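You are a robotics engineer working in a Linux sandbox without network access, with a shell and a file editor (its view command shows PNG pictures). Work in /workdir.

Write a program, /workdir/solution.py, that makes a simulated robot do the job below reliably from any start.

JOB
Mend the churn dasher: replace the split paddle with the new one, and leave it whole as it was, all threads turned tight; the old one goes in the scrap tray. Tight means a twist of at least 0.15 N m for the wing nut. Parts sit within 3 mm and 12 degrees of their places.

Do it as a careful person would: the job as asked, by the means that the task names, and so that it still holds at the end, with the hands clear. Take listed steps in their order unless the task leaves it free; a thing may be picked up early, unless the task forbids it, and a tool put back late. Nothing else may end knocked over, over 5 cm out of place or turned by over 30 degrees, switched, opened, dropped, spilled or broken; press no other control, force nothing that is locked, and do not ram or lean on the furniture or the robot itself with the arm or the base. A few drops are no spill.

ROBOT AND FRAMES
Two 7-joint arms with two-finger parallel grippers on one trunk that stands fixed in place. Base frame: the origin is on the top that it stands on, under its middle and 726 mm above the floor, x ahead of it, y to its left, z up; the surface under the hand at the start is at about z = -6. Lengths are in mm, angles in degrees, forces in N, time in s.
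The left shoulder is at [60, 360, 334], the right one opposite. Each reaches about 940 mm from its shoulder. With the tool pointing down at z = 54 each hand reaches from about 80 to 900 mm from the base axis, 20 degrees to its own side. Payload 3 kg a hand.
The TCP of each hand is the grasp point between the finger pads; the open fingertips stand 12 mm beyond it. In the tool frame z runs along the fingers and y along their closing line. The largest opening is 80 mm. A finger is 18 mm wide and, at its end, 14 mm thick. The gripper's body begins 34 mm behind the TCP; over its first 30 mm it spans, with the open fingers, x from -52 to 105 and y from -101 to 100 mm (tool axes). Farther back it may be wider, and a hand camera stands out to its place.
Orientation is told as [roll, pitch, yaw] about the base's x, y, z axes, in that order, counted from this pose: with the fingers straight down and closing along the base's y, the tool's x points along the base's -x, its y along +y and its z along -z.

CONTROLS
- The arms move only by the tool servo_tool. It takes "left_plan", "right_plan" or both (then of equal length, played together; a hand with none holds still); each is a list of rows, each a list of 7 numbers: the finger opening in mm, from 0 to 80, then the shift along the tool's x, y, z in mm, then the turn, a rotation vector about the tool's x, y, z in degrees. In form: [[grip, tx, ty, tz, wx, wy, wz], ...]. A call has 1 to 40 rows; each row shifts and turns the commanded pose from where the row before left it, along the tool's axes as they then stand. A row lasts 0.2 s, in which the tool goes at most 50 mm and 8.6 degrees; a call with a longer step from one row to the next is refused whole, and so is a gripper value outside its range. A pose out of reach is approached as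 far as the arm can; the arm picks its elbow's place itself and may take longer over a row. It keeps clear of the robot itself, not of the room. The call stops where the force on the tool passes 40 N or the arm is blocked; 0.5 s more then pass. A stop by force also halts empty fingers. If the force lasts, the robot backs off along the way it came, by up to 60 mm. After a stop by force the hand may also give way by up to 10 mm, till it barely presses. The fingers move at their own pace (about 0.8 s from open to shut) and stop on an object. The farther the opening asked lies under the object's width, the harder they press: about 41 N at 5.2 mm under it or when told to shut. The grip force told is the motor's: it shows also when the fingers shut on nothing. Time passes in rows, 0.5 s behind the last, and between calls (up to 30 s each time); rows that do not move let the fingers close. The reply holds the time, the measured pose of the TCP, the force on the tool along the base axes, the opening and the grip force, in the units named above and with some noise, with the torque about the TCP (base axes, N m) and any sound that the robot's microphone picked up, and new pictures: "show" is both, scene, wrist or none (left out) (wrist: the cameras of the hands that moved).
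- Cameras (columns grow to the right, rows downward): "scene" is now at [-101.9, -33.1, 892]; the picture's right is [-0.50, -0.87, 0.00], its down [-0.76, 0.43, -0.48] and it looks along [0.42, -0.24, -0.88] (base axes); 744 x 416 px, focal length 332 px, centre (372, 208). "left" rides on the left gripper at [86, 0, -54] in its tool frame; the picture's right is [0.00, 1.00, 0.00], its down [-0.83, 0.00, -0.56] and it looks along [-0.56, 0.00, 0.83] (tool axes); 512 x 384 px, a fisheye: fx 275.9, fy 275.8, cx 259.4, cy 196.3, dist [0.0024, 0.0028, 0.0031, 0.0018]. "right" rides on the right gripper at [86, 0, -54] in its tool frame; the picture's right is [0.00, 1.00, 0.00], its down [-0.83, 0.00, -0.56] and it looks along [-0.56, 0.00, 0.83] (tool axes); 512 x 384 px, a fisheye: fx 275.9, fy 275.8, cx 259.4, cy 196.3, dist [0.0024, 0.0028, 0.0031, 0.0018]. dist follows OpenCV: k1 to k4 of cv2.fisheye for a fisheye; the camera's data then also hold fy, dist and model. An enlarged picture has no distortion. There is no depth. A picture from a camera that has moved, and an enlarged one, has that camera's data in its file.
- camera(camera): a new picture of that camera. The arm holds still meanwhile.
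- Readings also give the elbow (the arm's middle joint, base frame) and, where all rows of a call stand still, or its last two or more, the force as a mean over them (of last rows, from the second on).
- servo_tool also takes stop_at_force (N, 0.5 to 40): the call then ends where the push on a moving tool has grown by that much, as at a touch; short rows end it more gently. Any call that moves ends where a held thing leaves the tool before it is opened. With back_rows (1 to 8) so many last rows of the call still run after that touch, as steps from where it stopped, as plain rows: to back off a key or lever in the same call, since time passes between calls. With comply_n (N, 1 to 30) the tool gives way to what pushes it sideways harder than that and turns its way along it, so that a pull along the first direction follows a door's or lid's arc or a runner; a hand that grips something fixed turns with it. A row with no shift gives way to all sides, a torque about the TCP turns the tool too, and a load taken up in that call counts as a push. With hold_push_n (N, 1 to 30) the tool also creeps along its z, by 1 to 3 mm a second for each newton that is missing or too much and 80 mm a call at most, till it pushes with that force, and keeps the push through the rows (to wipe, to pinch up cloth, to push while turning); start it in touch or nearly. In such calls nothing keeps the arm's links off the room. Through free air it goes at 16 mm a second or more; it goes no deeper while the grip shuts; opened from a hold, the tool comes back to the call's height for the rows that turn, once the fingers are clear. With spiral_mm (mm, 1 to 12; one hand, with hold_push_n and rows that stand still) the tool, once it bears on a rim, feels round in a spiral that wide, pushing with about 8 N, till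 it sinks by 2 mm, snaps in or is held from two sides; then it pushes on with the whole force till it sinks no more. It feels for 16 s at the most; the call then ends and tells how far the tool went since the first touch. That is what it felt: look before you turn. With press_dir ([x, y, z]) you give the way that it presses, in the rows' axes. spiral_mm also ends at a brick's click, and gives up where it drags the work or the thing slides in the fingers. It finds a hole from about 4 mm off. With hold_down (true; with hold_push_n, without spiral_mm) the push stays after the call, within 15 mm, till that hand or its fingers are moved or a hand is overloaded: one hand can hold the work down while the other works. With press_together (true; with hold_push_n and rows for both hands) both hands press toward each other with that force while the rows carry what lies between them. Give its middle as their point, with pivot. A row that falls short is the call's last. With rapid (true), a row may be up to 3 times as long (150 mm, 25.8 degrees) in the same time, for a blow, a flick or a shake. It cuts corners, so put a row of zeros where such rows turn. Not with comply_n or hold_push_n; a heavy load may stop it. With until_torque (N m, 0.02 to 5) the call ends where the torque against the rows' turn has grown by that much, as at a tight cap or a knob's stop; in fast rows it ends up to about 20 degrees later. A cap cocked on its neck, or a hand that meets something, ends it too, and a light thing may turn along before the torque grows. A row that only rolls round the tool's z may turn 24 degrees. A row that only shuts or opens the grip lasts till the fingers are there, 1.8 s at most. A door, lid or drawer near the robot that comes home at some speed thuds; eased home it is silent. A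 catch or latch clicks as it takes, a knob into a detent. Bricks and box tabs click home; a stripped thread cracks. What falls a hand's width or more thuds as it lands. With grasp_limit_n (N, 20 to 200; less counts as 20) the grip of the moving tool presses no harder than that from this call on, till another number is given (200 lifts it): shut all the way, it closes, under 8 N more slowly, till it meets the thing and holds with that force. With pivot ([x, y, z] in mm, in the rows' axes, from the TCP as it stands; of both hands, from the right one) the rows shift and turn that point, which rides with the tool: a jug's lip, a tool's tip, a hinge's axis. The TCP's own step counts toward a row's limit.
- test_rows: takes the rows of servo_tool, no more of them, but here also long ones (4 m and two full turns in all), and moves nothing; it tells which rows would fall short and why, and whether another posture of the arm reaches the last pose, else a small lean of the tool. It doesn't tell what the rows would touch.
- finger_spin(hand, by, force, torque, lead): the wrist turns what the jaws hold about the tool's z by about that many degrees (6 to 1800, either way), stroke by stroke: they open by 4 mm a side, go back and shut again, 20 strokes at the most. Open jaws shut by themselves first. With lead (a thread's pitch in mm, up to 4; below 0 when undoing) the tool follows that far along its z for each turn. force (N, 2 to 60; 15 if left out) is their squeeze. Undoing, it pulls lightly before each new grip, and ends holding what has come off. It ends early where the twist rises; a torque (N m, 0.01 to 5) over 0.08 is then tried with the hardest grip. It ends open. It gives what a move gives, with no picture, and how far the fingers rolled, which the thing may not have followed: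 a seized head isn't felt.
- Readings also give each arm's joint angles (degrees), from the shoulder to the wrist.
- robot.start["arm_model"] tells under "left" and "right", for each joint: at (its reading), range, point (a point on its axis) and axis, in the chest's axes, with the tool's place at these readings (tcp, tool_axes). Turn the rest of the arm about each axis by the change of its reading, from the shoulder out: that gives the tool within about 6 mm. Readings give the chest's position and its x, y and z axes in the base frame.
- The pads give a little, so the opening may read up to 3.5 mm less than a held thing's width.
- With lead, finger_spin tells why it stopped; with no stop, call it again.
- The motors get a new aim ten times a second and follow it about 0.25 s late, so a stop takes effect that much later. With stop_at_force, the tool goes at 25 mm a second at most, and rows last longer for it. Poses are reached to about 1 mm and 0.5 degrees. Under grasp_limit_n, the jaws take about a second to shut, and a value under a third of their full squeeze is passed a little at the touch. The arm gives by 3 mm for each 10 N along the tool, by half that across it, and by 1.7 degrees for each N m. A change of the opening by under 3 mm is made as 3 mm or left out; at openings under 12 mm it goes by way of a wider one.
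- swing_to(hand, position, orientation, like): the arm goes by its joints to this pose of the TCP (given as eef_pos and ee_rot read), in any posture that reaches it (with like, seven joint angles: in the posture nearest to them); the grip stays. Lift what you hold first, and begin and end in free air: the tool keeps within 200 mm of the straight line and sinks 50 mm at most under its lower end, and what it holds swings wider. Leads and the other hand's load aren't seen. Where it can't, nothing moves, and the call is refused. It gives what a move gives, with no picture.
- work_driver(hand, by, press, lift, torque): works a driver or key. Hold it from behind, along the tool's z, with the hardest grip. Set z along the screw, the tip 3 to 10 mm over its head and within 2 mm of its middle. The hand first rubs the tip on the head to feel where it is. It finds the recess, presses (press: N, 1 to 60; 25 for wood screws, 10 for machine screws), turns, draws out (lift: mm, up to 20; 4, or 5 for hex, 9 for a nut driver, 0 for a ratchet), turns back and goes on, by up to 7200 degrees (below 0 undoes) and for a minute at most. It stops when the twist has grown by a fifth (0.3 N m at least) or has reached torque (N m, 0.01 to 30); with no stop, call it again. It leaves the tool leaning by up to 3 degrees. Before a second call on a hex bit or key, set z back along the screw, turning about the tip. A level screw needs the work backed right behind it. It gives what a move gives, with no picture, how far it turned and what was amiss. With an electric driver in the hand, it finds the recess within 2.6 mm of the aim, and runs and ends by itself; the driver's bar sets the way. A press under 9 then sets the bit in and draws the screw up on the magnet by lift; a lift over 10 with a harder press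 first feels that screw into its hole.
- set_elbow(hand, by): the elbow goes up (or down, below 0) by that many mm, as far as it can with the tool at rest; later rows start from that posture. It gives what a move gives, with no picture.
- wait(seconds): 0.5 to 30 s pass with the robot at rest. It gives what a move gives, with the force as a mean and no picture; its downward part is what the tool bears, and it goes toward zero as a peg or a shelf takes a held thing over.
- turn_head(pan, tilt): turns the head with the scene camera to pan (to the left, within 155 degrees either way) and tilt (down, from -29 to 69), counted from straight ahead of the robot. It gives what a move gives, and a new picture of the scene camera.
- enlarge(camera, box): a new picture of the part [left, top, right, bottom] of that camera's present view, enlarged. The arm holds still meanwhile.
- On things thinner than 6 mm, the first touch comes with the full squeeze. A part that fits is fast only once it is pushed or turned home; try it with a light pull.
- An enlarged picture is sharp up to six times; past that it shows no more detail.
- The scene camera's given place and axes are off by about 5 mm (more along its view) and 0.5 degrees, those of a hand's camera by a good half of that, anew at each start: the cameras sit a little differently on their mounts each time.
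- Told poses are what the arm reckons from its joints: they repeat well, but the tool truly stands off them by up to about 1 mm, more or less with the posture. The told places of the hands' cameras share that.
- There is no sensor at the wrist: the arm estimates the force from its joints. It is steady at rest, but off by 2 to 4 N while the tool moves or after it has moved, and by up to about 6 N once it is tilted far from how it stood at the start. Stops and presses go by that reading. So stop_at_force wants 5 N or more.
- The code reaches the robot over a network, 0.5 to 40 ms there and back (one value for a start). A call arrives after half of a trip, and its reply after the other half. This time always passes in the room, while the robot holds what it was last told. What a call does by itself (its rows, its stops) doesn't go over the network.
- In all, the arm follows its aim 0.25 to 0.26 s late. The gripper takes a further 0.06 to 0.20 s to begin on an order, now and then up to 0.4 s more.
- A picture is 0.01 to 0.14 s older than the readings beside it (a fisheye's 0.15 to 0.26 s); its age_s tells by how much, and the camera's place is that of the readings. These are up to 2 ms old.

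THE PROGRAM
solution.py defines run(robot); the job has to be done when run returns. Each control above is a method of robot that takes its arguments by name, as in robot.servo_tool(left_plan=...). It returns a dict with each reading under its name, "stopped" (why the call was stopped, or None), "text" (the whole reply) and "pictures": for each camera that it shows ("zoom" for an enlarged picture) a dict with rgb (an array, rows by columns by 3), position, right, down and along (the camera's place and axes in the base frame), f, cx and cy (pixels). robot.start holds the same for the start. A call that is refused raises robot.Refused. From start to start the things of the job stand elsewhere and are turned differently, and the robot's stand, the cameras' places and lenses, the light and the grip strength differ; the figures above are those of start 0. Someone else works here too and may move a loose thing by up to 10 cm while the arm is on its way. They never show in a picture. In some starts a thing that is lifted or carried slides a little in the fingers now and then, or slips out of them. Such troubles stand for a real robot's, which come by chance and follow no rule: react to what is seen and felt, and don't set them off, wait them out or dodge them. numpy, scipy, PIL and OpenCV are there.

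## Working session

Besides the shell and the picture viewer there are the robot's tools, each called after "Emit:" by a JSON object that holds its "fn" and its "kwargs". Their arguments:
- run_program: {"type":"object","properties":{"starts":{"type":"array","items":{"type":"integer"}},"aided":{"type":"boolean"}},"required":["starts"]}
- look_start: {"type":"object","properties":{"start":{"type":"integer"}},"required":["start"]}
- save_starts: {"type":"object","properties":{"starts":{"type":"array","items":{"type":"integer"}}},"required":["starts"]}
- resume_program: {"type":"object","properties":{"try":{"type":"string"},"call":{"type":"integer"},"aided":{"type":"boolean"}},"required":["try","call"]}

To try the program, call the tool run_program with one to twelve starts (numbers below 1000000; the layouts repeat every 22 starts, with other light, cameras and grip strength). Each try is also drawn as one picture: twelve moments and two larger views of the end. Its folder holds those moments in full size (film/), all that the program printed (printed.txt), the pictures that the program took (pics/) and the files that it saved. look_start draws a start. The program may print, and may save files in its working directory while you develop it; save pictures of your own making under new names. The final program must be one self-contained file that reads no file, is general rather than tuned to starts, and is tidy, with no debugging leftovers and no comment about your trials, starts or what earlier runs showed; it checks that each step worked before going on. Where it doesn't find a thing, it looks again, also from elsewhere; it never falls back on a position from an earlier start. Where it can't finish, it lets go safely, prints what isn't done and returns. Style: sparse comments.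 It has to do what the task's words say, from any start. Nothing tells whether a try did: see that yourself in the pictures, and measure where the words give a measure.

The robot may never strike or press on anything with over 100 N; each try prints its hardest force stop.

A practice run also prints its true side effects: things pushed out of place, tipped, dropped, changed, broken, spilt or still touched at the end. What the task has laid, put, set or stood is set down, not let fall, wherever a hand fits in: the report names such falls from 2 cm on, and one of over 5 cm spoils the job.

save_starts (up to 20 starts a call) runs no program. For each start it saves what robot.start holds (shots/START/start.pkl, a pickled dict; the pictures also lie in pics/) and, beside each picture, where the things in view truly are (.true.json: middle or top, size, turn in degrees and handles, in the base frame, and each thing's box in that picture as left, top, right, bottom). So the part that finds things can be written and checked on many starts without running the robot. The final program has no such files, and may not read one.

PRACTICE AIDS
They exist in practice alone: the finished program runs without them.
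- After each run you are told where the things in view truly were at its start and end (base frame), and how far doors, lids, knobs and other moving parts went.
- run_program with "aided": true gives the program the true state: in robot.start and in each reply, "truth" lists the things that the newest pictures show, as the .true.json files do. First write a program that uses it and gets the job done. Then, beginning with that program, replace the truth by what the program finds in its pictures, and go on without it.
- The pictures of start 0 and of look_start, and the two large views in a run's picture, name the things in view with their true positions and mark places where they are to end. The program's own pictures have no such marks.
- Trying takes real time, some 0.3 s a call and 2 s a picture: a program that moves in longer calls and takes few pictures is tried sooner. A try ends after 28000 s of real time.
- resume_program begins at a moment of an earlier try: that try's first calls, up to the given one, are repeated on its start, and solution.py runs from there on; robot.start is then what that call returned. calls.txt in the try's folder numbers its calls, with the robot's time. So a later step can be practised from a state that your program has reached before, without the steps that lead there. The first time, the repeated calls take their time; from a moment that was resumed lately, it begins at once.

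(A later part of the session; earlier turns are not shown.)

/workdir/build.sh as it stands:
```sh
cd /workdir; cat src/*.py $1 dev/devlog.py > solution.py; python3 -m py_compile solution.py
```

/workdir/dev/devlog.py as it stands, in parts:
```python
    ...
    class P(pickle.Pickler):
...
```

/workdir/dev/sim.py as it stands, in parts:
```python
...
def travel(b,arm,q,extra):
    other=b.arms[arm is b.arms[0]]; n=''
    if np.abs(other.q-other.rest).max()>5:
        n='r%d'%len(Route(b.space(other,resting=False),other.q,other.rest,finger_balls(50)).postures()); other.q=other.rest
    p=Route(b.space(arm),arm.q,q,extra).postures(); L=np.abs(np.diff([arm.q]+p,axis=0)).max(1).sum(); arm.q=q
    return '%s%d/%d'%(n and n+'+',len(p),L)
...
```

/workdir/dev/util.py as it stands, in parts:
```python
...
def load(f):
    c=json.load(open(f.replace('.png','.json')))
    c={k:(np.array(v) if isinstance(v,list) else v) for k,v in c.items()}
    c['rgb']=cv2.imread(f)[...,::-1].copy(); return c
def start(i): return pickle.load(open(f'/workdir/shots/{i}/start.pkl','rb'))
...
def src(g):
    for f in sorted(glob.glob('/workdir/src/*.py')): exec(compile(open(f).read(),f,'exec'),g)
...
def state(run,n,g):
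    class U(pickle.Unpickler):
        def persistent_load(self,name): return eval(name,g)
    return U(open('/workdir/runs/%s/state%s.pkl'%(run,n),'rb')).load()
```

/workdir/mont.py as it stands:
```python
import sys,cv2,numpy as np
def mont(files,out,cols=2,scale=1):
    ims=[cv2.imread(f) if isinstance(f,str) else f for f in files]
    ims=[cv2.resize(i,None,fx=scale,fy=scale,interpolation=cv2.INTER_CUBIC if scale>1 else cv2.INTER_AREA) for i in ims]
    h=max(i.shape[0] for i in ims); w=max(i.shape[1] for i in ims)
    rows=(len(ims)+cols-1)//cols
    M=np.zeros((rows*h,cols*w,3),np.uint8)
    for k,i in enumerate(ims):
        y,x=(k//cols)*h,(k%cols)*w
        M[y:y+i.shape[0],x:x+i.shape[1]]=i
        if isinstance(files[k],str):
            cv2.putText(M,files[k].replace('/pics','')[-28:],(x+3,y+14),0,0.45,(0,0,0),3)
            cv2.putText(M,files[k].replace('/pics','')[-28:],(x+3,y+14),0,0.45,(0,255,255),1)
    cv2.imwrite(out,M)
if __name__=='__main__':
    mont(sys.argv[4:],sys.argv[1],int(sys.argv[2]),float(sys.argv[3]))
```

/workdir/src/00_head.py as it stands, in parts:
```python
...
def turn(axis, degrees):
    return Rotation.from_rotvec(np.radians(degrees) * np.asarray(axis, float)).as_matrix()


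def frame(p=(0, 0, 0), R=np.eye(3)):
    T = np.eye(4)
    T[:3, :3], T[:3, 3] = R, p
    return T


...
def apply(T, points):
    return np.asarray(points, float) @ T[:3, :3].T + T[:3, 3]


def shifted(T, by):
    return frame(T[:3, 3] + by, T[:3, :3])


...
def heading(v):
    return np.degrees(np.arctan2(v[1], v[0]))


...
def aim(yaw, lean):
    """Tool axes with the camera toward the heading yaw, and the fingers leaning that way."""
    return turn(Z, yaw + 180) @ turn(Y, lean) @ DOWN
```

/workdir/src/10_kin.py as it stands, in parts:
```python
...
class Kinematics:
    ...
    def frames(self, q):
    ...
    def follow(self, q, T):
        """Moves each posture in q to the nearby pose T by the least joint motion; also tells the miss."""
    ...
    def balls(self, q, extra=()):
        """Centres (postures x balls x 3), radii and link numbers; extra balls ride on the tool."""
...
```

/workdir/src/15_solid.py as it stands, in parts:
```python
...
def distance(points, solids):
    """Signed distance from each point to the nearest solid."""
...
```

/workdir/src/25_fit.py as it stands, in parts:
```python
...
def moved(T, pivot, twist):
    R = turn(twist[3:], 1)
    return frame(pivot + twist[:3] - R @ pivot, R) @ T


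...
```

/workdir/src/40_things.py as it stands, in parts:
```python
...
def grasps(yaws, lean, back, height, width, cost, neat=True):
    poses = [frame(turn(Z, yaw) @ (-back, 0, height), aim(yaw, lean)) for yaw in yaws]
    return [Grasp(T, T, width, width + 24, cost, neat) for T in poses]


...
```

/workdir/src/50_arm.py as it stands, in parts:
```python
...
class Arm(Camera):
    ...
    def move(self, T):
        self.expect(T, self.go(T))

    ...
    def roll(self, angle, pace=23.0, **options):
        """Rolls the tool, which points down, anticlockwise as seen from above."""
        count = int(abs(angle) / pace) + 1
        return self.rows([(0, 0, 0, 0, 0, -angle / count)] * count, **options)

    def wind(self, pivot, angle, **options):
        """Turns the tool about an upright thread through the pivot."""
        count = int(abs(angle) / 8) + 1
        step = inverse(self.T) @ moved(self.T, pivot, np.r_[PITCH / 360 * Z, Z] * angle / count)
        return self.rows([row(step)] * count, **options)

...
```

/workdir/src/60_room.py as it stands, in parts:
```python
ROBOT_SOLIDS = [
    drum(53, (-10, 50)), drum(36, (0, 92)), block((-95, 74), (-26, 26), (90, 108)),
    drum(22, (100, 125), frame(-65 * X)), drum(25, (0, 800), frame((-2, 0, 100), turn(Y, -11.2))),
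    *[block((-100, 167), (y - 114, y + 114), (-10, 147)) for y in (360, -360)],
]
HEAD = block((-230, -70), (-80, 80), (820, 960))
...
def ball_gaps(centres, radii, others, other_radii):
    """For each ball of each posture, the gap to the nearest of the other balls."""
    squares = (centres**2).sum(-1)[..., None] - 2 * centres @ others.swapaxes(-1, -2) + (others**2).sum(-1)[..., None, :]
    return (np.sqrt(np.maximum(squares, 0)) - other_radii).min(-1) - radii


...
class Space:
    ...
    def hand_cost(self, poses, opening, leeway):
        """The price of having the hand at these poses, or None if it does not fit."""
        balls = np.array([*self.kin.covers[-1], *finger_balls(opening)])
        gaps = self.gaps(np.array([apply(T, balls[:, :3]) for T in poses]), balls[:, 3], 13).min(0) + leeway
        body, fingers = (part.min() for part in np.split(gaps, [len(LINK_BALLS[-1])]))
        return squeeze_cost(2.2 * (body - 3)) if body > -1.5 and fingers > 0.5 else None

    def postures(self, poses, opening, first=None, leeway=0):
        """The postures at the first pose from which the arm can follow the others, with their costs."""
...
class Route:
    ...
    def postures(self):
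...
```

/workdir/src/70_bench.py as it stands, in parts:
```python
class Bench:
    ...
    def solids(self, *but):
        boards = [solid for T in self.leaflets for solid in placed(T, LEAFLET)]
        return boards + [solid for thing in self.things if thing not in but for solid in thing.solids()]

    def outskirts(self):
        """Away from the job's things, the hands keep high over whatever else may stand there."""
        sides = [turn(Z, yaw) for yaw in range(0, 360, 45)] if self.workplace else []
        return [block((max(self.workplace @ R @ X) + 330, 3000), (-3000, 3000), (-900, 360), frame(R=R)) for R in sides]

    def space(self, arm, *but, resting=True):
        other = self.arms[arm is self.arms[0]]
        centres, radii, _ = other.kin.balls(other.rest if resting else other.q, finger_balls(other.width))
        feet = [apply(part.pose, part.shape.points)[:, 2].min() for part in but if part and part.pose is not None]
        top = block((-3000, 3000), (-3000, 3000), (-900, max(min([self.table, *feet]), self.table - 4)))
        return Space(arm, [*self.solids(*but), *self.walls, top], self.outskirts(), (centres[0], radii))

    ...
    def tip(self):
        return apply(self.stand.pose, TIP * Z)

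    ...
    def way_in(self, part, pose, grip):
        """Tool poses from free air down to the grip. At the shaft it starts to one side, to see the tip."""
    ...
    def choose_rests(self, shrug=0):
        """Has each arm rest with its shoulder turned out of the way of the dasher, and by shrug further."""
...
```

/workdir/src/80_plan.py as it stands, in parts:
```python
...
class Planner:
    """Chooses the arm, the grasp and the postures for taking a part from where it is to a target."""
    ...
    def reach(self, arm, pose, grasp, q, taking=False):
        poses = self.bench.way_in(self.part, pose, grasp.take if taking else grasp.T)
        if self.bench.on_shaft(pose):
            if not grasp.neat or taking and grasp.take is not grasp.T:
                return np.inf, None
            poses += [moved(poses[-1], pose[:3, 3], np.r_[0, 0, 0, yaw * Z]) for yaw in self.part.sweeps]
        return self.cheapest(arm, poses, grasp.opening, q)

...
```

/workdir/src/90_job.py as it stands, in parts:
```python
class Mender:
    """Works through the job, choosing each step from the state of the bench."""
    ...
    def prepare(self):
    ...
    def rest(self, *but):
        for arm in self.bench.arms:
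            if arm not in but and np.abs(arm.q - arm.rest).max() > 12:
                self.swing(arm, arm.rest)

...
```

Emit:
{"fn": "run_program", "kwargs": {"starts": [1042,1064,1040,1062,1000,1001,1002,1003,1004,1005,1006,1007], "aided": true}}

```text
start 1042: the program ran to its end; ended at 702 s after 462 calls; force stops 0; side effects: none; picture: runs/064_start1042/film.png
truly, at the start (base frame, mm): paddle middle [363.0, 231.0, 15.0], turned -111.0 degrees; spacer middle [242.0, 414.0, 120.0], turned -88.0 degrees; paddle middle [242.0, 414.0, 145.0], turned 2.0 degrees; brass collar middle [242.0, 414.0, 167.0], turned -88.0 degrees; wing nut middle [242.0, 414.0, 181.0], turned -88.0 degrees; split paddle middle [242.0, 414.0, 95.0], turned -88.0 degrees; dash scrap top [216.0, -168.0, 1.0], turned -76.0 degrees; leaflet middle [560.0, 235.0, 130.0], turned -75.0 degrees
truly, at the end (base frame, mm): paddle middle [242.0, 413.0, 95.0], turned -89.0 degrees; spacer middle [243.0, 414.0, 120.0], turned -180.0 degrees; paddle middle [243.0, 414.0, 145.0], turned 1.0 degrees; brass collar middle [243.0, 414.0, 167.0], turned -103.0 degrees; wing nut middle [242.0, 414.0, 181.0], turned 178.0 degrees; split paddle middle [212.0, -150.0, 19.0], turned -110.0 degrees; dash scrap top [216.0, -168.0, 1.0], turned -76.0 degrees
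Trying again: the right arm has no room to go on from here.
The dasher is mended and the split paddle is in the scrap tray.

start 1064: the program ran to its end; ended at 693 s after 470 calls; force stops 0; side effects: none; picture: runs/064_start1064/film.png
truly, at the start (base frame, mm): paddle middle [363.0, 231.0, 17.0], turned -111.0 degrees; spacer middle [242.0, 414.0, 122.0], turned -88.0 degrees; paddle middle [242.0, 414.0, 147.0], turned 2.0 degrees; brass collar middle [242.0, 414.0, 169.0], turned -88.0 degrees; wing nut middle [242.0, 414.0, 183.0], turned -88.0 degrees; split paddle middle [242.0, 414.0, 97.0], turned -88.0 degrees; dash scrap top [216.0, -168.0, 3.0], turned -76.0 degrees; leaflet middle [560.0, 235.0, 132.0], turned -75.0 degrees
truly, at the end (base frame, mm): paddle middle [242.0, 414.0, 97.0], turned -89.0 degrees; spacer middle [243.0, 414.0, 122.0], turned -145.0 degrees; paddle middle [243.0, 414.0, 147.0], turned 6.0 degrees; brass collar middle [242.0, 414.0, 169.0], turned -96.0 degrees; wing nut middle [242.0, 414.0, 183.0], turned 86.0 degrees; split paddle middle [216.0, -167.0, 21.0], turned -76.0 degrees; dash scrap top [216.0, -168.0, 3.0], turned -76.0 degrees
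Trying again: the wing nut is not where it was.
The dasher is mended and the split paddle is in the scrap tray.

start 1040: the program ran to its end; ended at 1288 s after 701 calls; force stops 0; side effects: none; picture: runs/064_start1040/film.png
truly, at the start (base frame, mm): paddle middle [203.0, -280.0, 17.0], turned -110.0 degrees; paddle middle [97.0, -97.0, 146.0], turned 45.0 degrees; brass collar middle [97.0, -97.0, 168.0], turned -45.0 degrees; wing nut middle [97.0, -97.0, 182.0], turned -45.0 degrees; split paddle middle [97.0, -97.0, 96.0], turned -45.0 degrees; dash scrap top [442.0, -383.0, 3.0], turned -28.0 degrees; leaflet middle [429.0, -22.0, 131.0], turned -31.0 degrees; scrap tray middle [442.0, -383.0, 16.0], turned -28.0 degrees
truly, at the end (base frame, mm): paddle middle [97.0, -97.0, 97.0], turned 135.0 degrees; spacer middle [97.0, -96.0, 122.0], turned -46.0 degrees; paddle middle [97.0, -97.0, 146.0], turned 48.0 degrees; brass collar middle [98.0, -97.0, 168.0], turned -53.0 degrees; wing nut middle [97.0, -97.0, 182.0], turned -121.0 degrees; split paddle middle [442.0, -383.0, 21.0], turned 152.0 degrees; dash scrap top [442.0, -383.0, 3.0], turned -28.0 degrees
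Trying again: the left arm fell short.
Trying again: the left arm fell short.
Trying again: the left arm fell short.
Trying again: the left arm fell short.
Trying again: the left arm fell short.
Trying again: the left arm does not keep to its way.
Trying again: the left arm fell short.
Trying again: the new paddle is not where it was.
Trying again: the left arm finds no clear way.
Trying again: the left arm fell short.
Trying again: the left arm fell short.
Trying again: the left arm fell short.
Trying again: the left arm has no room to go on from here.
Trying again: the left arm finds no clear way.
The dasher is mended and the split paddle is in the scrap tray.

start 1062: the program ran to its end; ended at 49 s after 22 calls; force stops 0; side effects: none; picture: runs/064_start1062/film.png
truly, at the start (base frame, mm): paddle middle [203.0, -280.0, 13.0], turned -110.0 degrees; paddle middle [97.0, -97.0, 143.0], turned 45.0 degrees; wing nut middle [97.0, -97.0, 179.0], turned -45.0 degrees; split paddle middle [97.0, -97.0, 93.0], turned -45.0 degrees; dash scrap top [442.0, -383.0, -1.0], turned -28.0 degrees; leaflet middle [429.0, -22.0, 128.0], turned -31.0 degrees; scrap tray middle [442.0, -383.0, 13.0], turned -28.0 degrees
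truly, at the end (base frame, mm): paddle middle [203.0, -280.0, 13.0], turned -110.0 degrees; spacer middle [97.0, -97.0, 118.0], turned -45.0 degrees; paddle middle [97.0, -97.0, 143.0], turned 45.0 degrees; brass collar middle [97.0, -97.0, 165.0], turned -45.0 degrees; wing nut middle [97.0, -97.0, 179.0], turned -45.0 degrees; split paddle middle [97.0, -97.0, 93.0], turned -45.0 degrees; dash scrap top [442.0, -383.0, -1.0], turned -28.0 degrees
Stopped: no hand can turn the wing nut. Not done: put the split paddle in the scrap tray, fit the new paddle, tighten the wing nut, check the dasher.

start 1000: the program ran to its end; ended at 666 s after 451 calls; force stops 0; side effects: none; picture: runs/064_start1000/film.png
truly, at the start (base frame, mm): paddle middle [447.0, 255.0, 10.0], turned 113.0 degrees; spacer middle [388.0, 403.0, 115.0], turned -133.0 degrees; paddle middle [388.0, 403.0, 140.0], turned -43.0 degrees; brass collar middle [388.0, 403.0, 162.0], turned -133.0 degrees; wing nut middle [388.0, 403.0, 176.0], turned -133.0 degrees; split paddle middle [388.0, 403.0, 90.0], turned -133.0 degrees; dash scrap top [208.0, 182.0, -4.0], turned -112.0 degrees; leaflet middle [523.0, -9.0, 124.0], turned -122.0 degrees
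truly, at the end (base frame, mm): paddle middle [389.0, 403.0, 90.0], turned 47.0 degrees; spacer middle [388.0, 403.0, 115.0], turned -132.0 degrees; paddle middle [388.0, 403.0, 140.0], turned -39.0 degrees; brass collar middle [389.0, 403.0, 162.0], turned -140.0 degrees; wing nut middle [388.0, 403.0, 176.0], turned 160.0 degrees; split paddle middle [208.0, 182.0, 14.0], turned -113.0 degrees; dash scrap top [208.0, 182.0, -4.0], turned -112.0 degrees
The dasher is mended and the split paddle is in the scrap tray.

start 1001: the program ran to its end; ended at 636 s after 426 calls; force stops 0; side effects: none; picture: runs/064_start1001/film.png
truly, at the start (base frame, mm): paddle middle [91.0, 45.0, 13.0], turned -80.0 degrees; spacer middle [216.0, 132.0, 118.0], turned -88.0 degrees; paddle middle [216.0, 132.0, 143.0], turned 2.0 degrees; brass collar middle [216.0, 132.0, 165.0], turned -88.0 degrees; wing nut middle [216.0, 132.0, 179.0], turned -88.0 degrees; split paddle middle [216.0, 132.0, 93.0], turned -88.0 degrees; dash scrap top [369.0, -310.0, -1.0], turned -97.0 degrees; leaflet middle [602.0, -92.0, 128.0], turned -92.0 degrees
truly, at the end (base frame, mm): paddle middle [216.0, 132.0, 93.0], turned -89.0 degrees; spacer middle [216.0, 133.0, 118.0], turned -120.0 degrees; paddle middle [216.0, 132.0, 143.0], turned 2.0 degrees; brass collar middle [216.0, 133.0, 165.0], turned -87.0 degrees; wing nut middle [216.0, 132.0, 179.0], turned 119.0 degrees; split paddle middle [370.0, -310.0, 17.0], turned -97.0 degrees; dash scrap top [369.0, -310.0, -1.0], turned -97.0 degrees
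The dasher is mended and the split paddle is in the scrap tray.

start 1002: the program ran to its end; ended at 646 s after 426 calls; force stops 0; side effects: none; picture: runs/064_start1002/film.png
truly, at the start (base frame, mm): paddle middle [336.0, 155.0, 13.0], turned 98.0 degrees; spacer middle [225.0, 198.0, 118.0], turned -96.0 degrees; paddle middle [225.0, 198.0, 143.0], turned -6.0 degrees; brass collar middle [225.0, 198.0, 165.0], turned -96.0 degrees; wing nut middle [225.0, 198.0, 179.0], turned -96.0 degrees; split paddle middle [225.0, 198.0, 93.0], turned -96.0 degrees; dash scrap top [172.0, -199.0, -1.0], turned -82.0 degrees
truly, at the end (base frame, mm): paddle middle [225.0, 198.0, 93.0], turned 84.0 degrees; spacer middle [224.0, 199.0, 118.0], turned -103.0 degrees; paddle middle [225.0, 198.0, 143.0], turned -3.0 degrees; brass collar middle [226.0, 198.0, 165.0], turned -104.0 degrees; wing nut middle [225.0, 198.0, 179.0], turned -162.0 degrees; split paddle middle [170.0, -180.0, 17.0], turned 102.0 degrees; dash scrap top [172.0, -199.0, -1.0], turned -82.0 degrees
The dasher is mended and the split paddle is in the scrap tray.

start 1003: the program ran to its end; ended at 636 s after 436 calls; force stops 0; side effects: none; picture: runs/064_start1003/film.png
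truly, at the start (base frame, mm): paddle middle [165.0, -151.0, 13.0], turned -105.0 degrees; paddle middle [217.0, 105.0, 143.0], turned -4.0 degrees; brass collar middle [217.0, 105.0, 165.0], turned -94.0 degrees; wing nut middle [217.0, 105.0, 179.0], turned -94.0 degrees; split paddle middle [217.0, 105.0, 93.0], turned -94.0 degrees; dash scrap top [307.0, -303.0, -1.0], turned -62.0 degrees; leaflet middle [576.0, -124.0, 128.0], turned -80.0 degrees
truly, at the end (base frame, mm): paddle middle [218.0, 105.0, 93.0], turned -95.0 degrees; spacer middle [218.0, 104.0, 118.0], turned -39.0 degrees; paddle middle [217.0, 105.0, 143.0], turned -5.0 degrees; brass collar middle [218.0, 105.0, 165.0], turned -34.0 degrees; wing nut middle [217.0, 105.0, 179.0], turned 135.0 degrees; split paddle middle [307.0, -303.0, 17.0], turned -99.0 degrees; dash scrap top [307.0, -301.0, -1.0], turned -61.0 degrees
The dasher is mended and the split paddle is in the scrap tray.

start 1004: the program ran to its end; ended at 696 s after 463 calls; force stops 0; side effects: none; picture: runs/064_start1004/film.png
truly, at the start (base frame, mm): paddle middle [243.0, 283.0, 13.0], turned -131.0 degrees; spacer middle [390.0, 406.0, 118.0], turned -132.0 degrees; paddle middle [390.0, 406.0, 143.0], turned -42.0 degrees; brass collar middle [390.0, 406.0, 165.0], turned -132.0 degrees; wing nut middle [390.0, 406.0, 179.0], turned -132.0 degrees; split paddle middle [390.0, 406.0, 93.0], turned -132.0 degrees; dash scrap top [116.0, 102.0, -1.0], turned -133.0 degrees; leaflet middle [465.0, 112.0, 127.0], turned -129.0 degrees
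truly, at the end (base frame, mm): paddle middle [390.0, 407.0, 93.0], turned 47.0 degrees; spacer middle [391.0, 406.0, 118.0], turned -129.0 degrees; paddle middle [390.0, 406.0, 143.0], turned -42.0 degrees; brass collar middle [390.0, 406.0, 164.0], turned -130.0 degrees; wing nut middle [390.0, 406.0, 178.0], turned 91.0 degrees; split paddle middle [116.0, 102.0, 17.0], turned 46.0 degrees; dash scrap top [116.0, 102.0, -1.0], turned -133.0 degrees
The dasher is mended and the split paddle is in the scrap tray.

start 1005: the program ran to its end; ended at 665 s after 451 calls; force stops 0; side effects: none; picture: runs/064_start1005/film.png
truly, at the start (base frame, mm): paddle middle [271.0, -135.0, 13.0], turned 110.0 degrees; paddle middle [123.0, -79.0, 143.0], turned 52.0 degrees; brass collar middle [123.0, -79.0, 165.0], turned -38.0 degrees; wing nut middle [123.0, -79.0, 179.0], turned -38.0 degrees; split paddle middle [123.0, -79.0, 93.0], turned -38.0 degrees; dash scrap top [514.0, -271.0, -1.0], turned -38.0 degrees; leaflet middle [566.0, -16.0, 128.0], turned -50.0 degrees; scrap tray middle [514.0, -271.0, 12.0], turned -38.0 degrees
truly, at the end (base frame, mm): paddle middle [123.0, -79.0, 93.0], turned 140.0 degrees; spacer middle [124.0, -79.0, 118.0], turned -20.0 degrees; paddle middle [123.0, -79.0, 143.0], turned 49.0 degrees; brass collar middle [123.0, -78.0, 165.0], turned -39.0 degrees; wing nut middle [123.0, -79.0, 179.0], turned 116.0 degrees; split paddle middle [514.0, -270.0, 17.0], turned 142.0 degrees; dash scrap top [514.0, -271.0, -1.0], turned -38.0 degrees
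Trying again: the spacer did not go down to its seat.
The dasher is mended and the split paddle is in the scrap tray.

start 1006: the program ran to its end; ended at 679 s after 456 calls; force stops 0; side effects: none; picture: runs/064_start1006/film.png
truly, at the start (base frame, mm): paddle middle [152.0, -28.0, 11.0], turned 108.0 degrees; spacer middle [228.0, 152.0, 116.0], turned -87.0 degrees; paddle middle [228.0, 152.0, 141.0], turned 3.0 degrees; brass collar middle [228.0, 152.0, 163.0], turned -87.0 degrees; wing nut middle [228.0, 152.0, 177.0], turned -87.0 degrees; split paddle middle [228.0, 152.0, 91.0], turned -87.0 degrees; dash scrap top [252.0, -398.0, -3.0], turned -117.0 degrees; leaflet middle [566.0, 59.0, 126.0], turned -74.0 degrees
truly, at the end (base frame, mm): paddle middle [229.0, 151.0, 91.0], turned 93.0 degrees; spacer middle [229.0, 151.0, 116.0], turned -81.0 degrees; paddle middle [228.0, 152.0, 141.0], turned 7.0 degrees; brass collar middle [229.0, 151.0, 163.0], turned -95.0 degrees; wing nut middle [228.0, 152.0, 177.0], turned 89.0 degrees; split paddle middle [261.0, -381.0, 15.0], turned 64.0 degrees; dash scrap top [252.0, -398.0, -3.0], turned -117.0 degrees
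Trying again: the new paddle is not where it was.
The dasher is mended and the split paddle is in the scrap tray.

start 1007: the program ran to its end; ended at 639 s after 435 calls; force stops 0; side effects: none; picture: runs/064_start1007/film.png
truly, at the start (base frame, mm): paddle middle [285.0, -162.0, 17.0], turned 124.0 degrees; spacer middle [124.0, -99.0, 122.0], turned -39.0 degrees; paddle middle [124.0, -99.0, 147.0], turned 51.0 degrees; wing nut middle [124.0, -99.0, 183.0], turned -39.0 degrees; split paddle middle [124.0, -99.0, 97.0], turned -39.0 degrees; dash scrap top [547.0, -372.0, 3.0], turned -53.0 degrees; leaflet middle [552.0, 10.0, 132.0], turned -39.0 degrees
truly, at the end (base frame, mm): paddle middle [125.0, -99.0, 97.0], turned 140.0 degrees; spacer middle [124.0, -99.0, 122.0], turned 77.0 degrees; paddle middle [124.0, -99.0, 147.0], turned 49.0 degrees; brass collar middle [124.0, -98.0, 169.0], turned -47.0 degrees; wing nut middle [124.0, -99.0, 183.0], turned 63.0 degrees; split paddle middle [547.0, -371.0, 21.0], turned 126.0 degrees; dash scrap top [547.0, -372.0, 3.0], turned -53.0 degrees
The dasher is mended and the split paddle is in the scrap tray.
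```

```bash
cd /workdir; grep -v truth runs/064_start1062/log.txt | cut -c1-170; ls runs/064_start1062; cat > dev/t52.py <<'E'
from util import *
src(globals())
m=state(sys.argv[1],sys.argv[2],globals()); b=m.bench
print('walls',[(apply(T,-h*X).round(),round(heading(T[:3,0]))) for T,h,_ in b.walls],'leaf',[(T[:3,3].round(),round(heading(T[:3,0]))) for T in b.leaflets], 'rests',[a.rest.round() for a in b.arms])
nut=b.nut; g=nut.grasps[0]
for shrug in (-30,-15,0,15,30):
  b.choose_rests(shrug); P=Planner(b,nut)
  for arm in b.arms:
    out=[]
    for spin in nut.turns:
        pose=nut.pose@spin
        poses=b.way_in(nut,pose,g.T); poses+=[moved(poses[-1],pose[:3,3],np.r_[0,0,0,y*Z]) for y in nut.sweeps]
        hc=P.spaces[arm].hand_cost(poses,50,0)
        c,q=P.reach(arm,pose,g,arm.q)
        out.append('%s/%.0f'%('-' if hc is None else round(float(hc)),c))
        if q is not None: last=q.round()
    print(shrug,arm.name,*out)
for arm in b.arms:
    sp=b.space(arm,nut)
    Q=np.vstack([arm.kin.postures(nut.pose@s@g.T) for s in nut.turns[::6]])
    room=sp.room(Q)
    for i in np.argsort(-room)[:40:4]:
        q=Q[i]; c,r,l=arm.kin.balls(q); s=''
        for name,gp in (('robot',distance(c,[*ROBOT_SOLIDS,HEAD])[0]-r),('other',ball_gaps(c,r,*sp.other_balls)[0]),('leaf',distance(c,b.solids(*b.things))[0]-r),('wall',distance(c,b.walls)[0]-r),('out',distance(c,b.outskirts())[0]-r+999*(l<5))):
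            gp=np.where(l>0,gp,999); s+=' %s %d(%d)'%(name,gp.min(),l[gp.argmin()])
        print(arm.name,q.round(),room[i].round(),s)
E
cd dev; python3 t52.py 064_start1062 20
```

```text
  16.4 #7 survey 0.25 0.9 0.87 0.84 0.88 0.79
  19.5 #9 dasher [ 98.45 -94.1    0.  ] 0.75
  23.9 #11 spot new paddle scene [ 201.66 -277.25    0.  ] [0. 0. 1.] 0.62
  30.0 #14 calibrate left 0.88 [-2.06  2.95  1.08]
  32.5 #15 swing left [ 36.33  -5.29  12.12  85.     4.59  88.62 -70.6 ] 2.07 2.71 [ 38.4  -5.2  10.3  85.    4.4  88.6 -70.4]
  34.9 #16 swing left [  49.46    4.61   23.75  119.61    9.07   67.43 -141.  ] 0.27 1.2 [  49.4    4.8   23.8  119.4    9.    67.7 -141.1]
  35.9 #18 locate 0.76 [ 98.   -97.88  -4.43] -45.06
  37.2 #20 locate 0.76 [ 97.98 -97.85  -4.42] -45.05
  37.2 #20 TROUBLE no hand can turn the wing nut
  47.3 #21 swing left [ 73.07 -25.99   4.88  83.55  -7.69  91.04 -40.59] 2.47 5.4 [ 70.6 -25.8   6.2  83.2  -6.5  91.3 -41.2]
  49.0 #22 swing left [ 85.25 -30.     0.    70.     0.   100.     0.  ] 3.25 7.55 [ 82.  -29.8   1.   69.7   1.8 100.3  -1. ]
  49.0 #22 cpu 17.89
calls.txt
film
film.png
fits.pkl
log.txt
pics
printed.txt
solution.py
state20.pkl
walls [(array([366., 353., 600.]), 44)] leaf [(array([421., -34.,  -4.]), -31)] rests [array([ 85., -30.,   0.,  70.,   0., 100.,   0.]), array([ 24., -15.,   0.,  50.,   0., 110.,   0.])]
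-30 left 0/inf 0/inf 0/inf 0/inf 0/inf 0/inf 0/inf 0/inf 0/inf 0/inf 0/inf 0/inf
-30 right 0/inf 0/inf 0/inf 0/inf 0/inf 0/inf 0/inf 0/inf 0/inf 0/inf 0/inf 0/inf
-15 left 0/inf 0/inf 0/inf 0/inf 0/inf 0/inf 0/inf 0/inf 0/inf 0/inf 0/inf 0/inf
-15 right 0/inf 0/inf 0/inf 0/inf 0/inf 0/inf 0/inf 0/inf 0/inf 0/inf 0/inf 0/inf
0 left 0/inf 0/inf 0/inf 0/inf 0/inf 0/inf 0/inf 0/inf 0/inf 0/inf 0/inf 0/inf
0 right 0/inf 0/inf 0/inf 0/inf 0/inf 0/inf 0/inf 0/inf 0/inf 0/inf 0/inf 0/inf
15 left 0/inf 0/inf 0/inf 0/inf 0/inf 0/inf 0/inf 0/inf 0/inf 0/inf 0/inf 0/inf
15 right 0/inf 0/inf 0/inf 0/inf 0/inf 0/inf 0/inf 0/inf 0/inf 0/inf 0/inf 0/inf
30 left 0/inf 0/inf 0/inf 0/inf 0/inf 0/inf 0/inf 0/inf 0/inf 0/inf 0/inf 0/inf
30 right 0/inf 0/inf 0/inf 0/inf 0/inf 0/inf 0/inf 0/inf 0/inf 0/inf 0/inf 0/inf
left [  -7.   30.   90.  142.  -43.   47. -109.] 18.0  robot 43(4) other 63(6) leaf 117(6) wall 43(3) out 206(5)
left [  -7.   20.   91.  143.  -32.   42. -117.] 10.0  robot 27(4) other 63(6) leaf 117(6) wall 76(3) out 201(5)
left [  -6.   36.   90.  141.  -49.   51. -105.] 0.0  robot 51(4) other 63(6) leaf 117(6) wall 25(3) out 209(5)
left [ -10.    9.   94.  144.  -15.   37. -129.] -12.0  robot 6(4) other 63(6) leaf 117(6) wall 123(3) out 196(5)
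left [-14.   6.  98. 145.  -9.  37.  47.] -18.0  robot 0(4) other 74(6) leaf 117(6) wall 137(2) out 195(5)
left [ 154.   -2.  -69.  145.   -4.   36. -137.] -122.0  robot -4(4) other 63(6) leaf 117(6) wall 133(1) out 195(5)
left [ 37.  -1.  48. 145.   2.  36.  39.] -126.0  robot -9(4) other 74(6) leaf 117(6) wall 153(1) out 195(5)
left [  7.  -4.  79. 145.   7.  36.  35.] -129.0  robot -12(4) other 74(6) leaf 117(6) wall 159(1) out 196(5)
left [  -5.  -60.   87.  139.   67.   69. -185.] -135.0  robot -17(4) other 63(6) leaf 117(6) wall 169(1) out 194(5)
left [ -0. -11.  87. 144.  18.  38.  27.] -141.0  robot -23(4) other 74(6) leaf 117(6) wall 170(1) out 198(5)
```

```bash
cd /workdir; grep -v "truth\|shaft\|tip\|near/far\|held\|hover\|gripped\|sight" runs/064_start1040/log.txt | python3 -c "
import sys,re
L=[l.rstrip() for l in sys.stdin]
for i,l in enumerate(L):
    if ' swing ' in l:
        m=re.search(r'^(.*swing \w+) \[(.*?)\] ([\d.]+) ([\d.]+) \[(.*?)\]',l)
        if ' swing ' in L[i+1] and float(m[4])<40: continue
        l=m[1]+' '+str([round(float(x)) for x in m[5].split()])+' stray '+m[4]
    print(re.sub(' +',' ',l)[:170])
"
```

```text
 16.9 #7 survey 0.27 0.93 0.91 0.45 0.77 0.83
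 20.0 #9 dasher [ 96. -101.53 0. ] 0.77
 24.4 #11 spot new paddle scene [ 199.51 -283.81 0. ] [0. 0. 1.] 0.54
 30.5 #14 calibrate left 0.84 [ 3.72 1.67 -2.03]
 35.1 #16 swing left [51, -5, 18, 132, 18, 60, -121] stray 3.37
 36.1 #18 locate 0.69 [ 97.5 -96.32 -1.23] -45.15
 37.4 #20 locate 0.7 [ 97.46 -96.32 -1.29] -45.13
 53.3 #22 swing left [66, -40, 67, 79, -84, 131, -116] stray 286.43
 57.1 #23 swing left [53, -37, 80, 82, -63, 137, -98] stray 73.81
 59.7 #24 swing left [42, -32, 89, 84, -40, 136, -76] stray 89.98
 63.0 #25 swing left [16, -34, 94, 74, -22, 121, -62] stray 126.95
 69.3 #29 swing left [-8, -87, 78, 137, 80, 96, -100] stray 29.66
 70.4 #31 nut 0.7 [ -0.02 -0.02 173.5 ] -45.73
 74.6 #34 at nut 0.0 [ 0.13 -0.37 -0.46]
 79.7 #38 at nut 0.01 [-0.07 -0.27 -0.56]
 86.5 #42 at nut 0.51 [-0.27 -0.37 -0.66]
 95.0 #48 at nut 1.01 [-0.77 -0.27 0.34]
 102.5 #53 at nut 1.51 [0.23 0.23 0.04]
 109.0 #57 at nut 2.01 [ 0.43 0.13 -0.46]
 116.5 #62 at nut 2.51 [-0.47 0.03 0.74]
 123.0 #66 at nut 3.01 [-0.17 0.03 0.24]
 130.2 #70 at nut 3.51 [-0.37 0.33 -0.66]
 134.4 #73 pull 0.0 [-0.4 -6.8 -7.6]
 138.8 #76 at nut 4.01 [-0.07 0.23 -0.36]
 143.2 #79 pull 0.1 [ 0.7 -5.9 -6.8]
 147.6 #82 at nut 4.51 [-0.27 0.03 -0.26]
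 151.8 #85 pull 0.0 [ 0. -5.1 -6. ]
 155.8 #88 at nut 5.01 [ 0.33 0.03 -0.26]
 160.1 #91 pull 0.0 [ 3.2 -5.5 -7. ]
 164.6 #94 at nut 5.51 [-0.17 0.23 -0.16]
 169.2 #97 pull 0.0 [ 1.4 -4.4 -7.1]
 173.6 #100 at nut 6.01 [-0.17 0.63 -0.26]
 178.0 #103 pull 3.6 [-1.2 -1. 0.3]
 180.8 #105 plan wing nut 7.28 left [ 0. 0. 14.] -1.0 [ 349.47 -200.79 -1.45]
 180.8 #106 REFUSED swing_to it found no way there; nothing moved
 190.0 #107 SETBACK the left arm fell short
 190.0 #107 plan wing nut 8.16 left [ 0. 0. 14.] -1.0 [ 403.47 -227.79 -1.45]
 190.0 #108 REFUSED swing_to it found no way there; nothing moved
 198.9 #109 SETBACK the left arm fell short
 198.9 #109 plan wing nut 8.27 left [ 0. 0. 14.] -1.0 [ 457.47 -254.79 -1.45]
 198.9 #110 REFUSED swing_to it found no way there; nothing moved
 204.3 #111 SETBACK the left arm fell short
 204.3 #111 plan wing nut 8.35 left [ 0. 0. 14.] -1.0 [ 295.47 -200.79 -1.45]
 204.3 #112 REFUSED swing_to it found no way there; nothing moved
 209.4 #113 SETBACK the left arm fell short
 209.4 #113 plan wing nut 8.73 left [ 0. 0. 14.] -1.0 [133.47 96.21 -1.45]
 209.4 #114 REFUSED swing_to it found no way there; nothing moved
 217.3 #115 SETBACK the left arm fell short
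 217.3 #115 plan wing nut 9.01 left [ 0. 0. 14.] -1.0 [ 295.47 -254.79 -1.45]
 217.3 #116 REFUSED swing_to it found no way there; nothing moved
 221.9 #117 swing left [-5, -74, 74, 128, 83, 89, -14] stray 20.47
 221.9 #118 REFUSED swing_to it found no way there; nothing moved
 226.4 #119 swing left [-5, -74, 74, 128, 83, 89, -14] stray 21.17
 226.4 #120 REFUSED swing_to it found no way there; nothing moved
 230.7 #121 swing left [-5, -74, 74, 128, 83, 89, -14] stray 21.17
 230.7 #122 REFUSED swing_to it found no way there; nothing moved
 234.9 #123 swing left [-5, -74, 74, 128, 83, 89, -14] stray 21.17
 234.9 #124 REFUSED swing_to it found no way there; nothing moved
 239.3 #125 swing left [-5, -74, 74, 128, 83, 89, -14] stray 21.17
 239.3 #126 REFUSED swing_to it found no way there; nothing moved
 243.7 #127 swing left [-5, -74, 74, 128, 83, 89, -14] stray 21.17
 243.7 #127 SETBACK the left arm does not keep to its way
 243.7 #127 plan wing nut 10.12 left [ 0. 0. 14.] -1.0 [ 349.47 -200.79 -1.45]
 243.7 #128 REFUSED swing_to it found no way there; nothing moved
 251.8 #129 SETBACK the left arm fell short
 251.8 #129 plan wing nut 10.18 left [ 0. 0. 14.] -1.0 [160.47 150.21 -1.45]
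 264.1 #131 swing left [13, -61, 71, 78, 72, 118, -54] stray 105.63
 269.6 #132 swing left [32, -49, 62, 79, 55, 78, -46] stray 62.1
 283.1 #137 swing left [34, -8, 44, 126, 99, 18, -106] stray 1.99
 283.1 #138 REFUSED swing_to it found no way there; nothing moved
 293.5 #141 swing left [21, 12, 54, 157, 147, -18, -120] stray 10.5
 303.0 #146 lowered True [ 0.03 -0.01 3.65] [-0.7 0. 0.8]
 304.1 #147 lowered True [0.03 0.09 3.65] [-0.8 0. 1. ]
 305.1 #148 lowered True [0.03 0.09 3.65] [-0.8 -0.1 1.1]
 310.8 #152 plan brass collar 12.94 left [ 0. 0. 14.] -1.0 [ 511.47 -281.79 -1.45]
 344.6 #172 swing left [-104, -72, 135, 53, 46, 69, -126] stray 2.2
 351.0 #177 lowered True [-0.02 -0.33 -0.33] [-1.2 0.7 1.9]
 356.5 #181 plan upper paddle 11.72 right [ 0. 0. 27.] -0.77 [ 322.47 -497.79 -0.64]
 373.3 #188 swing left [82, -30, 1, 71, 2, 100, -1] stray 7.97
 375.4 #191 calibrate right 0.85 [-0.97 0.06 -1.62]
 397.8 #207 swing right [9, 3, -22, 159, -43, 51, -21] stray 4.37
 404.7 #212 lowered True [ 0.34 -0.14 -2.07] [-1.5 0.2 -0.8]
 410.2 #216 plan spacer 10.53 right [ 0. 0. 15.] -0.71 [ 430.47 -551.79 -0.53]
 434.2 #231 swing right [7, 21, -21, 136, -37, 56, -29] stray 1.37
 441.1 #236 lowered True [-0.09 0.15 -1.67] [-1.3 0. -0.4]
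 446.6 #240 plan split paddle 8.18 left [27. -0. 28.] -0.91 [ 420.08 -369.51 2.71]
 478.2 #258 swing left [58, 54, 12, 77, -42, 36, -113] stray 2.04
 486.4 #265 lowered True [ 0.08 -0.25 -0.31] [-0.6 0.5 2.1]
 491.7 #269 plan new paddle 11.56 left [41. -0. 37.] -0.91 [ 96.92 -97.02 79.55]
 496.4 #272 swing left [21, 45, 48, 121, -50, 15, -188] stray 5.38
 499.0 #276 SETBACK the new paddle is not where it was
 501.5 #280 spot new paddle left [ 226.76 -360.3 -0.45] [0. 0. 1.] 0.84
 508.5 #283 swing left [34, 47, 50, 80, -37, 70, -61] stray 4.9
 511.0 #287 spot new paddle left [ 227.45 -359.57 -0.45] [0. 0. 1.] 0.82
 511.0 #287 plan new paddle 15.81 left [27. -0. 28.] -0.91 [ 96.92 -97.02 79.55]
 540.2 #303 swing left [84, 9, -9, 121, 14, 74, 23] stray 1.94
 548.1 #312 entered 6.75 [ 0.38 0.27 95.75] [1.4 0.5 2.5]
 554.7 #314 lowered True [ 0.18 -0.03 -1.45] [0. 0.4 2. ]
 562.6 #318 plan spacer 7.37 right [ 0. 0. 15.] -0.71 [ 97.17 -96.85 114.9 ]
 588.2 #336 swing right [49, -8, 22, 146, 20, 85, 15] stray 4.56
 596.0 #345 entered 7.73 [-0.17 0.15 59.07] [-1.6 -0.5 -0.8]
 600.9 #347 lowered True [ 0.73 -0.25 -1.03] [-0.9 -0.2 -1.1]
 607.2 #351 plan upper paddle 6.09 right [ 0. 0. 27.] -0.77 [ 97.04 -97.48 128.36]
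 628.9 #368 swing right [93, -14, -22, 149, 14, 80, 22] stray 4.4
 636.6 #377 entered 6.94 [-0.3 0.43 45.96] [-1.9 -0.1 0.4]
 641.0 #379 lowered True [ 0.4 0.03 -0.74] [-0.6 1. 0.6]
 647.7 #384 plan brass collar 13.89 left [ 0. 0. 14.] -1.0 [ 97.22 -97.63 163.93]
 683.5 #405 swing left [-11, 28, 94, 138, -37, 51, 34] stray 5.62
 691.4 #414 entered 7.22 [ 0.15 -0.21 9.78] [1. 0.9 1.9]
 694.1 #416 lowered True [ 0.15 -0.11 0.08] [1.3 0.5 2.7]
 698.4 #420 plan wing nut 22.38 left [ 0. 0. 14.] -1.0 [ 97.22 -97.17 172.37]
 715.0 #428 swing left [27, 11, 47, 157, 152, -17, -105] stray 0.92
 727.8 #439 SETBACK the left arm finds no clear way
 727.8 #439 plan wing nut 14.8 left [ 0. 0. 14.] -1.0 [ 97.22 -97.17 172.37]
 748.3 #442 swing left [21, -45, 49, 138, 139, 0, -37] stray 14.25
 748.3 #443 REFUSED swing_to it found no way there; nothing moved
 775.1 #450 swing left [33, -58, 60, 75, 23, 70, -18] stray 5.64
 775.1 #451 REFUSED swing_to it found no way there; nothing moved
 789.5 #453 SETBACK the left arm fell short
 789.5 #453 plan wing nut 9.58 left [ 0. 0. 14.] -1.0 [ 511.47 -281.79 -1.13]
 815.1 #464 swing left [-103, -73, 134, 52, 47, 70, -26] stray 6.55
 822.9 #469 lowered True [ 0.12 0.2 -0.65] [-0.2 -1.1 1.8]
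 829.3 #473 plan wing nut 19.82 left [ 0. 0. 14.] -1.0 [ 97.22 -97.17 172.37]
 870.5 #492 swing left [62, -36, 69, 83, -14, 116, -101] stray 289.52
 873.7 #493 swing left [36, -34, 82, 84, -12, 119, -86] stray 131.5
 878.4 #494 swing left [-3, -28, 109, 85, -46, 106, -81] stray 202.53
 885.4 #497 swing left [-8, -68, 79, 104, 10, 100, -113] stray 20.83
 885.4 #498 REFUSED swing_to it found no way there; nothing moved
 888.8 #499 SETBACK the left arm fell short
 888.8 #499 plan wing nut 15.68 left [ 0. 0. 14.] -1.0 [ 97.22 -97.17 172.37]
 888.8 #500 REFUSED swing_to it found no way there; nothing moved
 895.8 #501 SETBACK the left arm fell short
 895.8 #501 plan wing nut 9.29 left [ 0. 0. 14.] -1.0 [ 511.47 -281.79 -1.13]
 904.4 #503 swing left [37, -36, 59, 41, -5, 118, -78] stray 2.32
 904.4 #504 REFUSED swing_to it found no way there; nothing moved
 915.3 #506 swing left [60, -21, 19, 33, 9, 120, -55] stray 43.22
 927.8 #511 swing left [-101, -76, 127, 52, 54, 72, -117] stray 1.59
 934.9 #516 lowered True [-0.07 -0.41 8.23] [-2.2 -1.5 1.9]
 936.4 #517 lowered True [-0.17 -1.11 7.33] [-1.9 -1.3 1.9]
 937.9 #518 lowered True [ 0.13 -0.91 7.33] [-2. -0.9 2.1]
 943.2 #522 plan wing nut 21.8 left [ 0. 0. 14.] -1.0 [ 97.22 -97.17 172.37]
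 972.2 #538 swing left [-14, -56, -6, 81, -16, 79, -40] stray 0.81
 972.2 #539 REFUSED swing_to it found no way there; nothing moved
 985.0 #542 swing left [47, -38, 70, 87, -24, 82, 6] stray 236.43
 987.6 #543 swing left [30, -41, 77, 94, -7, 89, 0] stray 61.68
 995.2 #547 swing left [-7, -85, 79, 136, 78, 94, -45] stray 3.01
 999.5 #553 SETBACK the left arm has no room to go on from here
 999.5 #553 plan wing nut 14.45 left [-1.98 -1.16 12.84] -1.0 [ 97.41 -97.17 172.67]
 999.5 #553 SETBACK the left arm finds no clear way
 999.5 #553 plan wing nut 9.13 left [-1.98 -1.16 12.84] -1.0 [ 511.47 -281.79 -0.83]
1041.5 #565 swing left [-101, -73, 130, 55, 53, 69, 102] stray 6.14
1049.0 #570 lowered True [ 0.23 -0.36 -0.58] [-1.8 0.3 1.5]
1054.5 #574 plan wing nut 19.52 left [ 0. 0. 14.] -1.0 [ 97.41 -97.17 172.67]
1093.3 #593 swing left [8, -63, 14, 78, 7, 16, 16] stray 1.85
1093.3 #594 REFUSED swing_to it found no way there; nothing moved
1111.3 #597 swing left [49, -28, 73, 102, -76, 65, 15] stray 267.64
1120.9 #602 swing left [-6, -80, 80, 137, 76, 90, 16] stray 25.31
1129.9 #612 entered 2.41 [-0.25 -0.47 6.59] [0.1 0.4 1.8]
1135.0 #613 wound [-2.3 -7.5 -2.1] [-0.11 -0.09 0.02]
1135.9 #614 pull 0.7 [-1.6 -7.6 -7.9]
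1140.6 #619 nut 0.68 [ -0.2 -0.57 178.57] 46.25
1148.8 #622 swing left [-7, -84, 79, 137, 78, 92, -8] stray 20.82
1149.9 #624 nut 0.74 [ 0.41 -0.88 177.97] 47.44
1153.7 #627 at nut 4.47 [0.42 0.42 0.52]
1158.9 #631 at nut 4.47 [ 0.42 0.32 -0.18]
1167.3 #637 at nut 3.97 [0.22 0.42 0.32]
1174.3 #641 at nut 3.47 [ 0.12 0.22 -0.08]
1181.4 #645 at nut 2.97 [0.22 0.12 0.42]
1190.1 #651 at nut 2.47 [-0.08 -0.68 -0.58]
1197.0 #655 at nut 1.97 [ 0.52 -0.38 -0.08]
1206.2 #659 at nut 1.47 [ 0.22 -0.48 0.12]
1216.4 #663 at nut 0.97 [ 0.32 -0.18 0.82]
1228.0 #668 at nut 0.47 [-0.38 0.02 0.22]
1237.1 #672 at nut 0.0 [-0.08 -0.18 0.59]
1247.6 #676 at nut 0.0 [-0.48 -0.38 0.69]
1256.6 #680 at nut 0.0 [ 0.22 -0.08 0.19]
1259.0 #682 STOP servo_tool stopped in row 3 (left hand): the torque grew by the amount asked; the commanded pose is now the measured one
1259.0 #682 stop 0.48 -152.2
1266.5 #690 twist 0.8 0.83
1270.0 #694 nut 0.66 [ 0.13 0.09 173.37] 62.34
1270.0 #694 final rise -0.13
1279.6 #696 swing left [-2, -71, 74, 110, 16, 84, 46] stray 71.17
1281.7 #697 swing left [3, -58, 101, 68, -20, 116, 67] stray 110.37
1288.0 #701 swing left [83, -30, 1, 70, 1, 100, -1] stray 4.76
1288.0 #701 cpu 252.71
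```

```bash
cd /workdir && cat > dev/e22.py <<'E'


def run(robot):
    m = Mender(robot); b = m.bench
    m.prepare()
    arm = b.arms[0]
    def show(tag, pred=None):
        c, r, l = arm.kin.balls(arm.q)
        print(tag, arm.q.round(), None if pred is None else pred.round(), 'mast', (distance(c, ROBOT_SOLIDS)[0] - r)[l > 0].min().round(), 'wall', (distance(c, b.walls)[0] - r).min().round())
    q = np.array([-7, 25, 90, 142, -38, 45, -45.])
    T = arm.kin.frames(q)[-1][0]
    T = frame(b.tip() + 65 * Z, aim(heading(T[:3, 0]), 0))
    m.travel(arm, arm.kin.follow(q, T)[0][0]); show('there')
    arm.move(shifted(T, -30 * Z)); show('down')
    for a in (90, -180, 180, -180, 180, -180, 180, -180, 180, -180, 180, -180, 90):
        p = arm.q
        for s in np.linspace(0, a, 7)[1:]:
            p = arm.kin.follow(p, frame(arm.T[:3, 3], turn(Z, s) @ arm.T[:3, :3]))[0][0]
        arm.roll(a); show(a, p)
    arm.roll(90); arm.wind(b.tip(), -180); show('wind')
E
sh build.sh dev/e22.py; python3 -c "
import pickle;s=pickle.load(open('shots/0/start.pkl','rb'));print(s['arm_model']['left']['range'],s['arm_model']['right']['range'])"
```

```text
[[-164.0, 164.0], [-99.0, 99.0], [-164.0, 164.0], [6.0, 174.0], [-164.0, 164.0], [-33.0, 179.0], [-209.0, 119.0]] [[-164.0, 164.0], [-99.0, 99.0], [-164.0, 164.0], [6.0, 174.0], [-164.0, 164.0], [-33.0, 179.0], [-209.0, 119.0]]
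```

Emit:
{"fn": "run_program", "kwargs": {"starts": [1062], "aided": true}}

```text
start 1062: the program ran to its end; ended at 81 s after 39 calls; force stops 0; side effects: none; picture: runs/065_start1062/film.png
truly, at the start (base frame, mm): paddle middle [203.0, -280.0, 13.0], turned -110.0 degrees; paddle middle [97.0, -97.0, 143.0], turned 45.0 degrees; wing nut middle [97.0, -97.0, 179.0], turned -45.0 degrees; split paddle middle [97.0, -97.0, 93.0], turned -45.0 degrees; dash scrap top [442.0, -383.0, -1.0], turned -28.0 degrees; leaflet middle [429.0, -22.0, 128.0], turned -31.0 degrees; scrap tray middle [442.0, -383.0, 13.0], turned -28.0 degrees
truly, at the end (base frame, mm): paddle middle [203.0, -280.0, 13.0], turned -110.0 degrees; spacer middle [97.0, -97.0, 118.0], turned -45.0 degrees; paddle middle [97.0, -97.0, 143.0], turned 45.0 degrees; brass collar middle [97.0, -97.0, 165.0], turned -45.0 degrees; wing nut middle [97.0, -97.0, 179.0], turned -45.0 degrees; split paddle middle [97.0, -97.0, 93.0], turned -45.0 degrees; dash scrap top [442.0, -383.0, -1.0], turned -28.0 degrees; leaflet middle [429.0, -22.0, 128.0], turned -31.0 degrees
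there [-21.  26. 107. 140. -32.  53. -48.] None mast 41.0 wall 42.0
down [-16.  23. 101. 142. -32.  47. -48.] None mast 35.0 wall 56.0
90 [-29.  11. 114. 143. -15.  42.  30.] [-31.  10. 116. 143. -15.  42.  29.] mast 13.0 wall 104.0
-180 [ -10.   44.   96.  140.  -53.   60. -125.] [  -9.   44.   96.  139.  -53.   61. -124.] mast 63.0 wall -2.0
180 [-30.  11. 115. 143. -15.  42.  30.] [-30.  11. 114. 143. -15.  43.  29.] mast 12.0 wall 106.0
-180 [ -10.   44.   96.  140.  -52.   60. -125.] [  -9.   43.   96.  139.  -52.   60. -124.] mast 63.0 wall -2.0
180 [-30.  11. 115. 143. -15.  42.  29.] [-30.  11. 115. 143. -15.  42.  29.] mast 12.0 wall 106.0
-180 [ -10.   44.   97.  140.  -52.   59. -125.] [  -9.   43.   96.  139.  -51.   60. -125.] mast 63.0 wall -2.0
180 [-30.  10. 115. 143. -14.  42.  29.] [-30.  11. 115. 143. -15.  43.  29.] mast 11.0 wall 108.0
-180 [ -10.   43.   96.  140.  -52.   59. -125.] [ -10.   42.   96.  140.  -51.   59. -125.] mast 62.0 wall 1.0
180 [-30.  11. 114. 143. -14.  42.  29.] [-30.  11. 115. 143. -14.  42.  28.] mast 12.0 wall 107.0
-180 [ -10.   43.   96.  140.  -52.   59. -125.] [  -9.   43.   96.  140.  -52.   59. -125.] mast 62.0 wall -0.0
180 [-31.  11. 116. 144. -15.  42.  29.] [-31.  11. 116. 143. -15.  42.  29.] mast 11.0 wall 107.0
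-180 [ -10.   43.   96.  140.  -52.   59. -125.] [  -9.   42.   96.  139.  -51.   59. -125.] mast 62.0 wall 0.0
90 [-16.  23. 101. 142. -32.  46. -48.] [-16.  23. 101. 142. -32.  47. -48.] mast 34.0 wall 58.0
wind [  -9.   43.   96.  139.  -51.   60. -126.] None mast 60.0 wall 4.0
```

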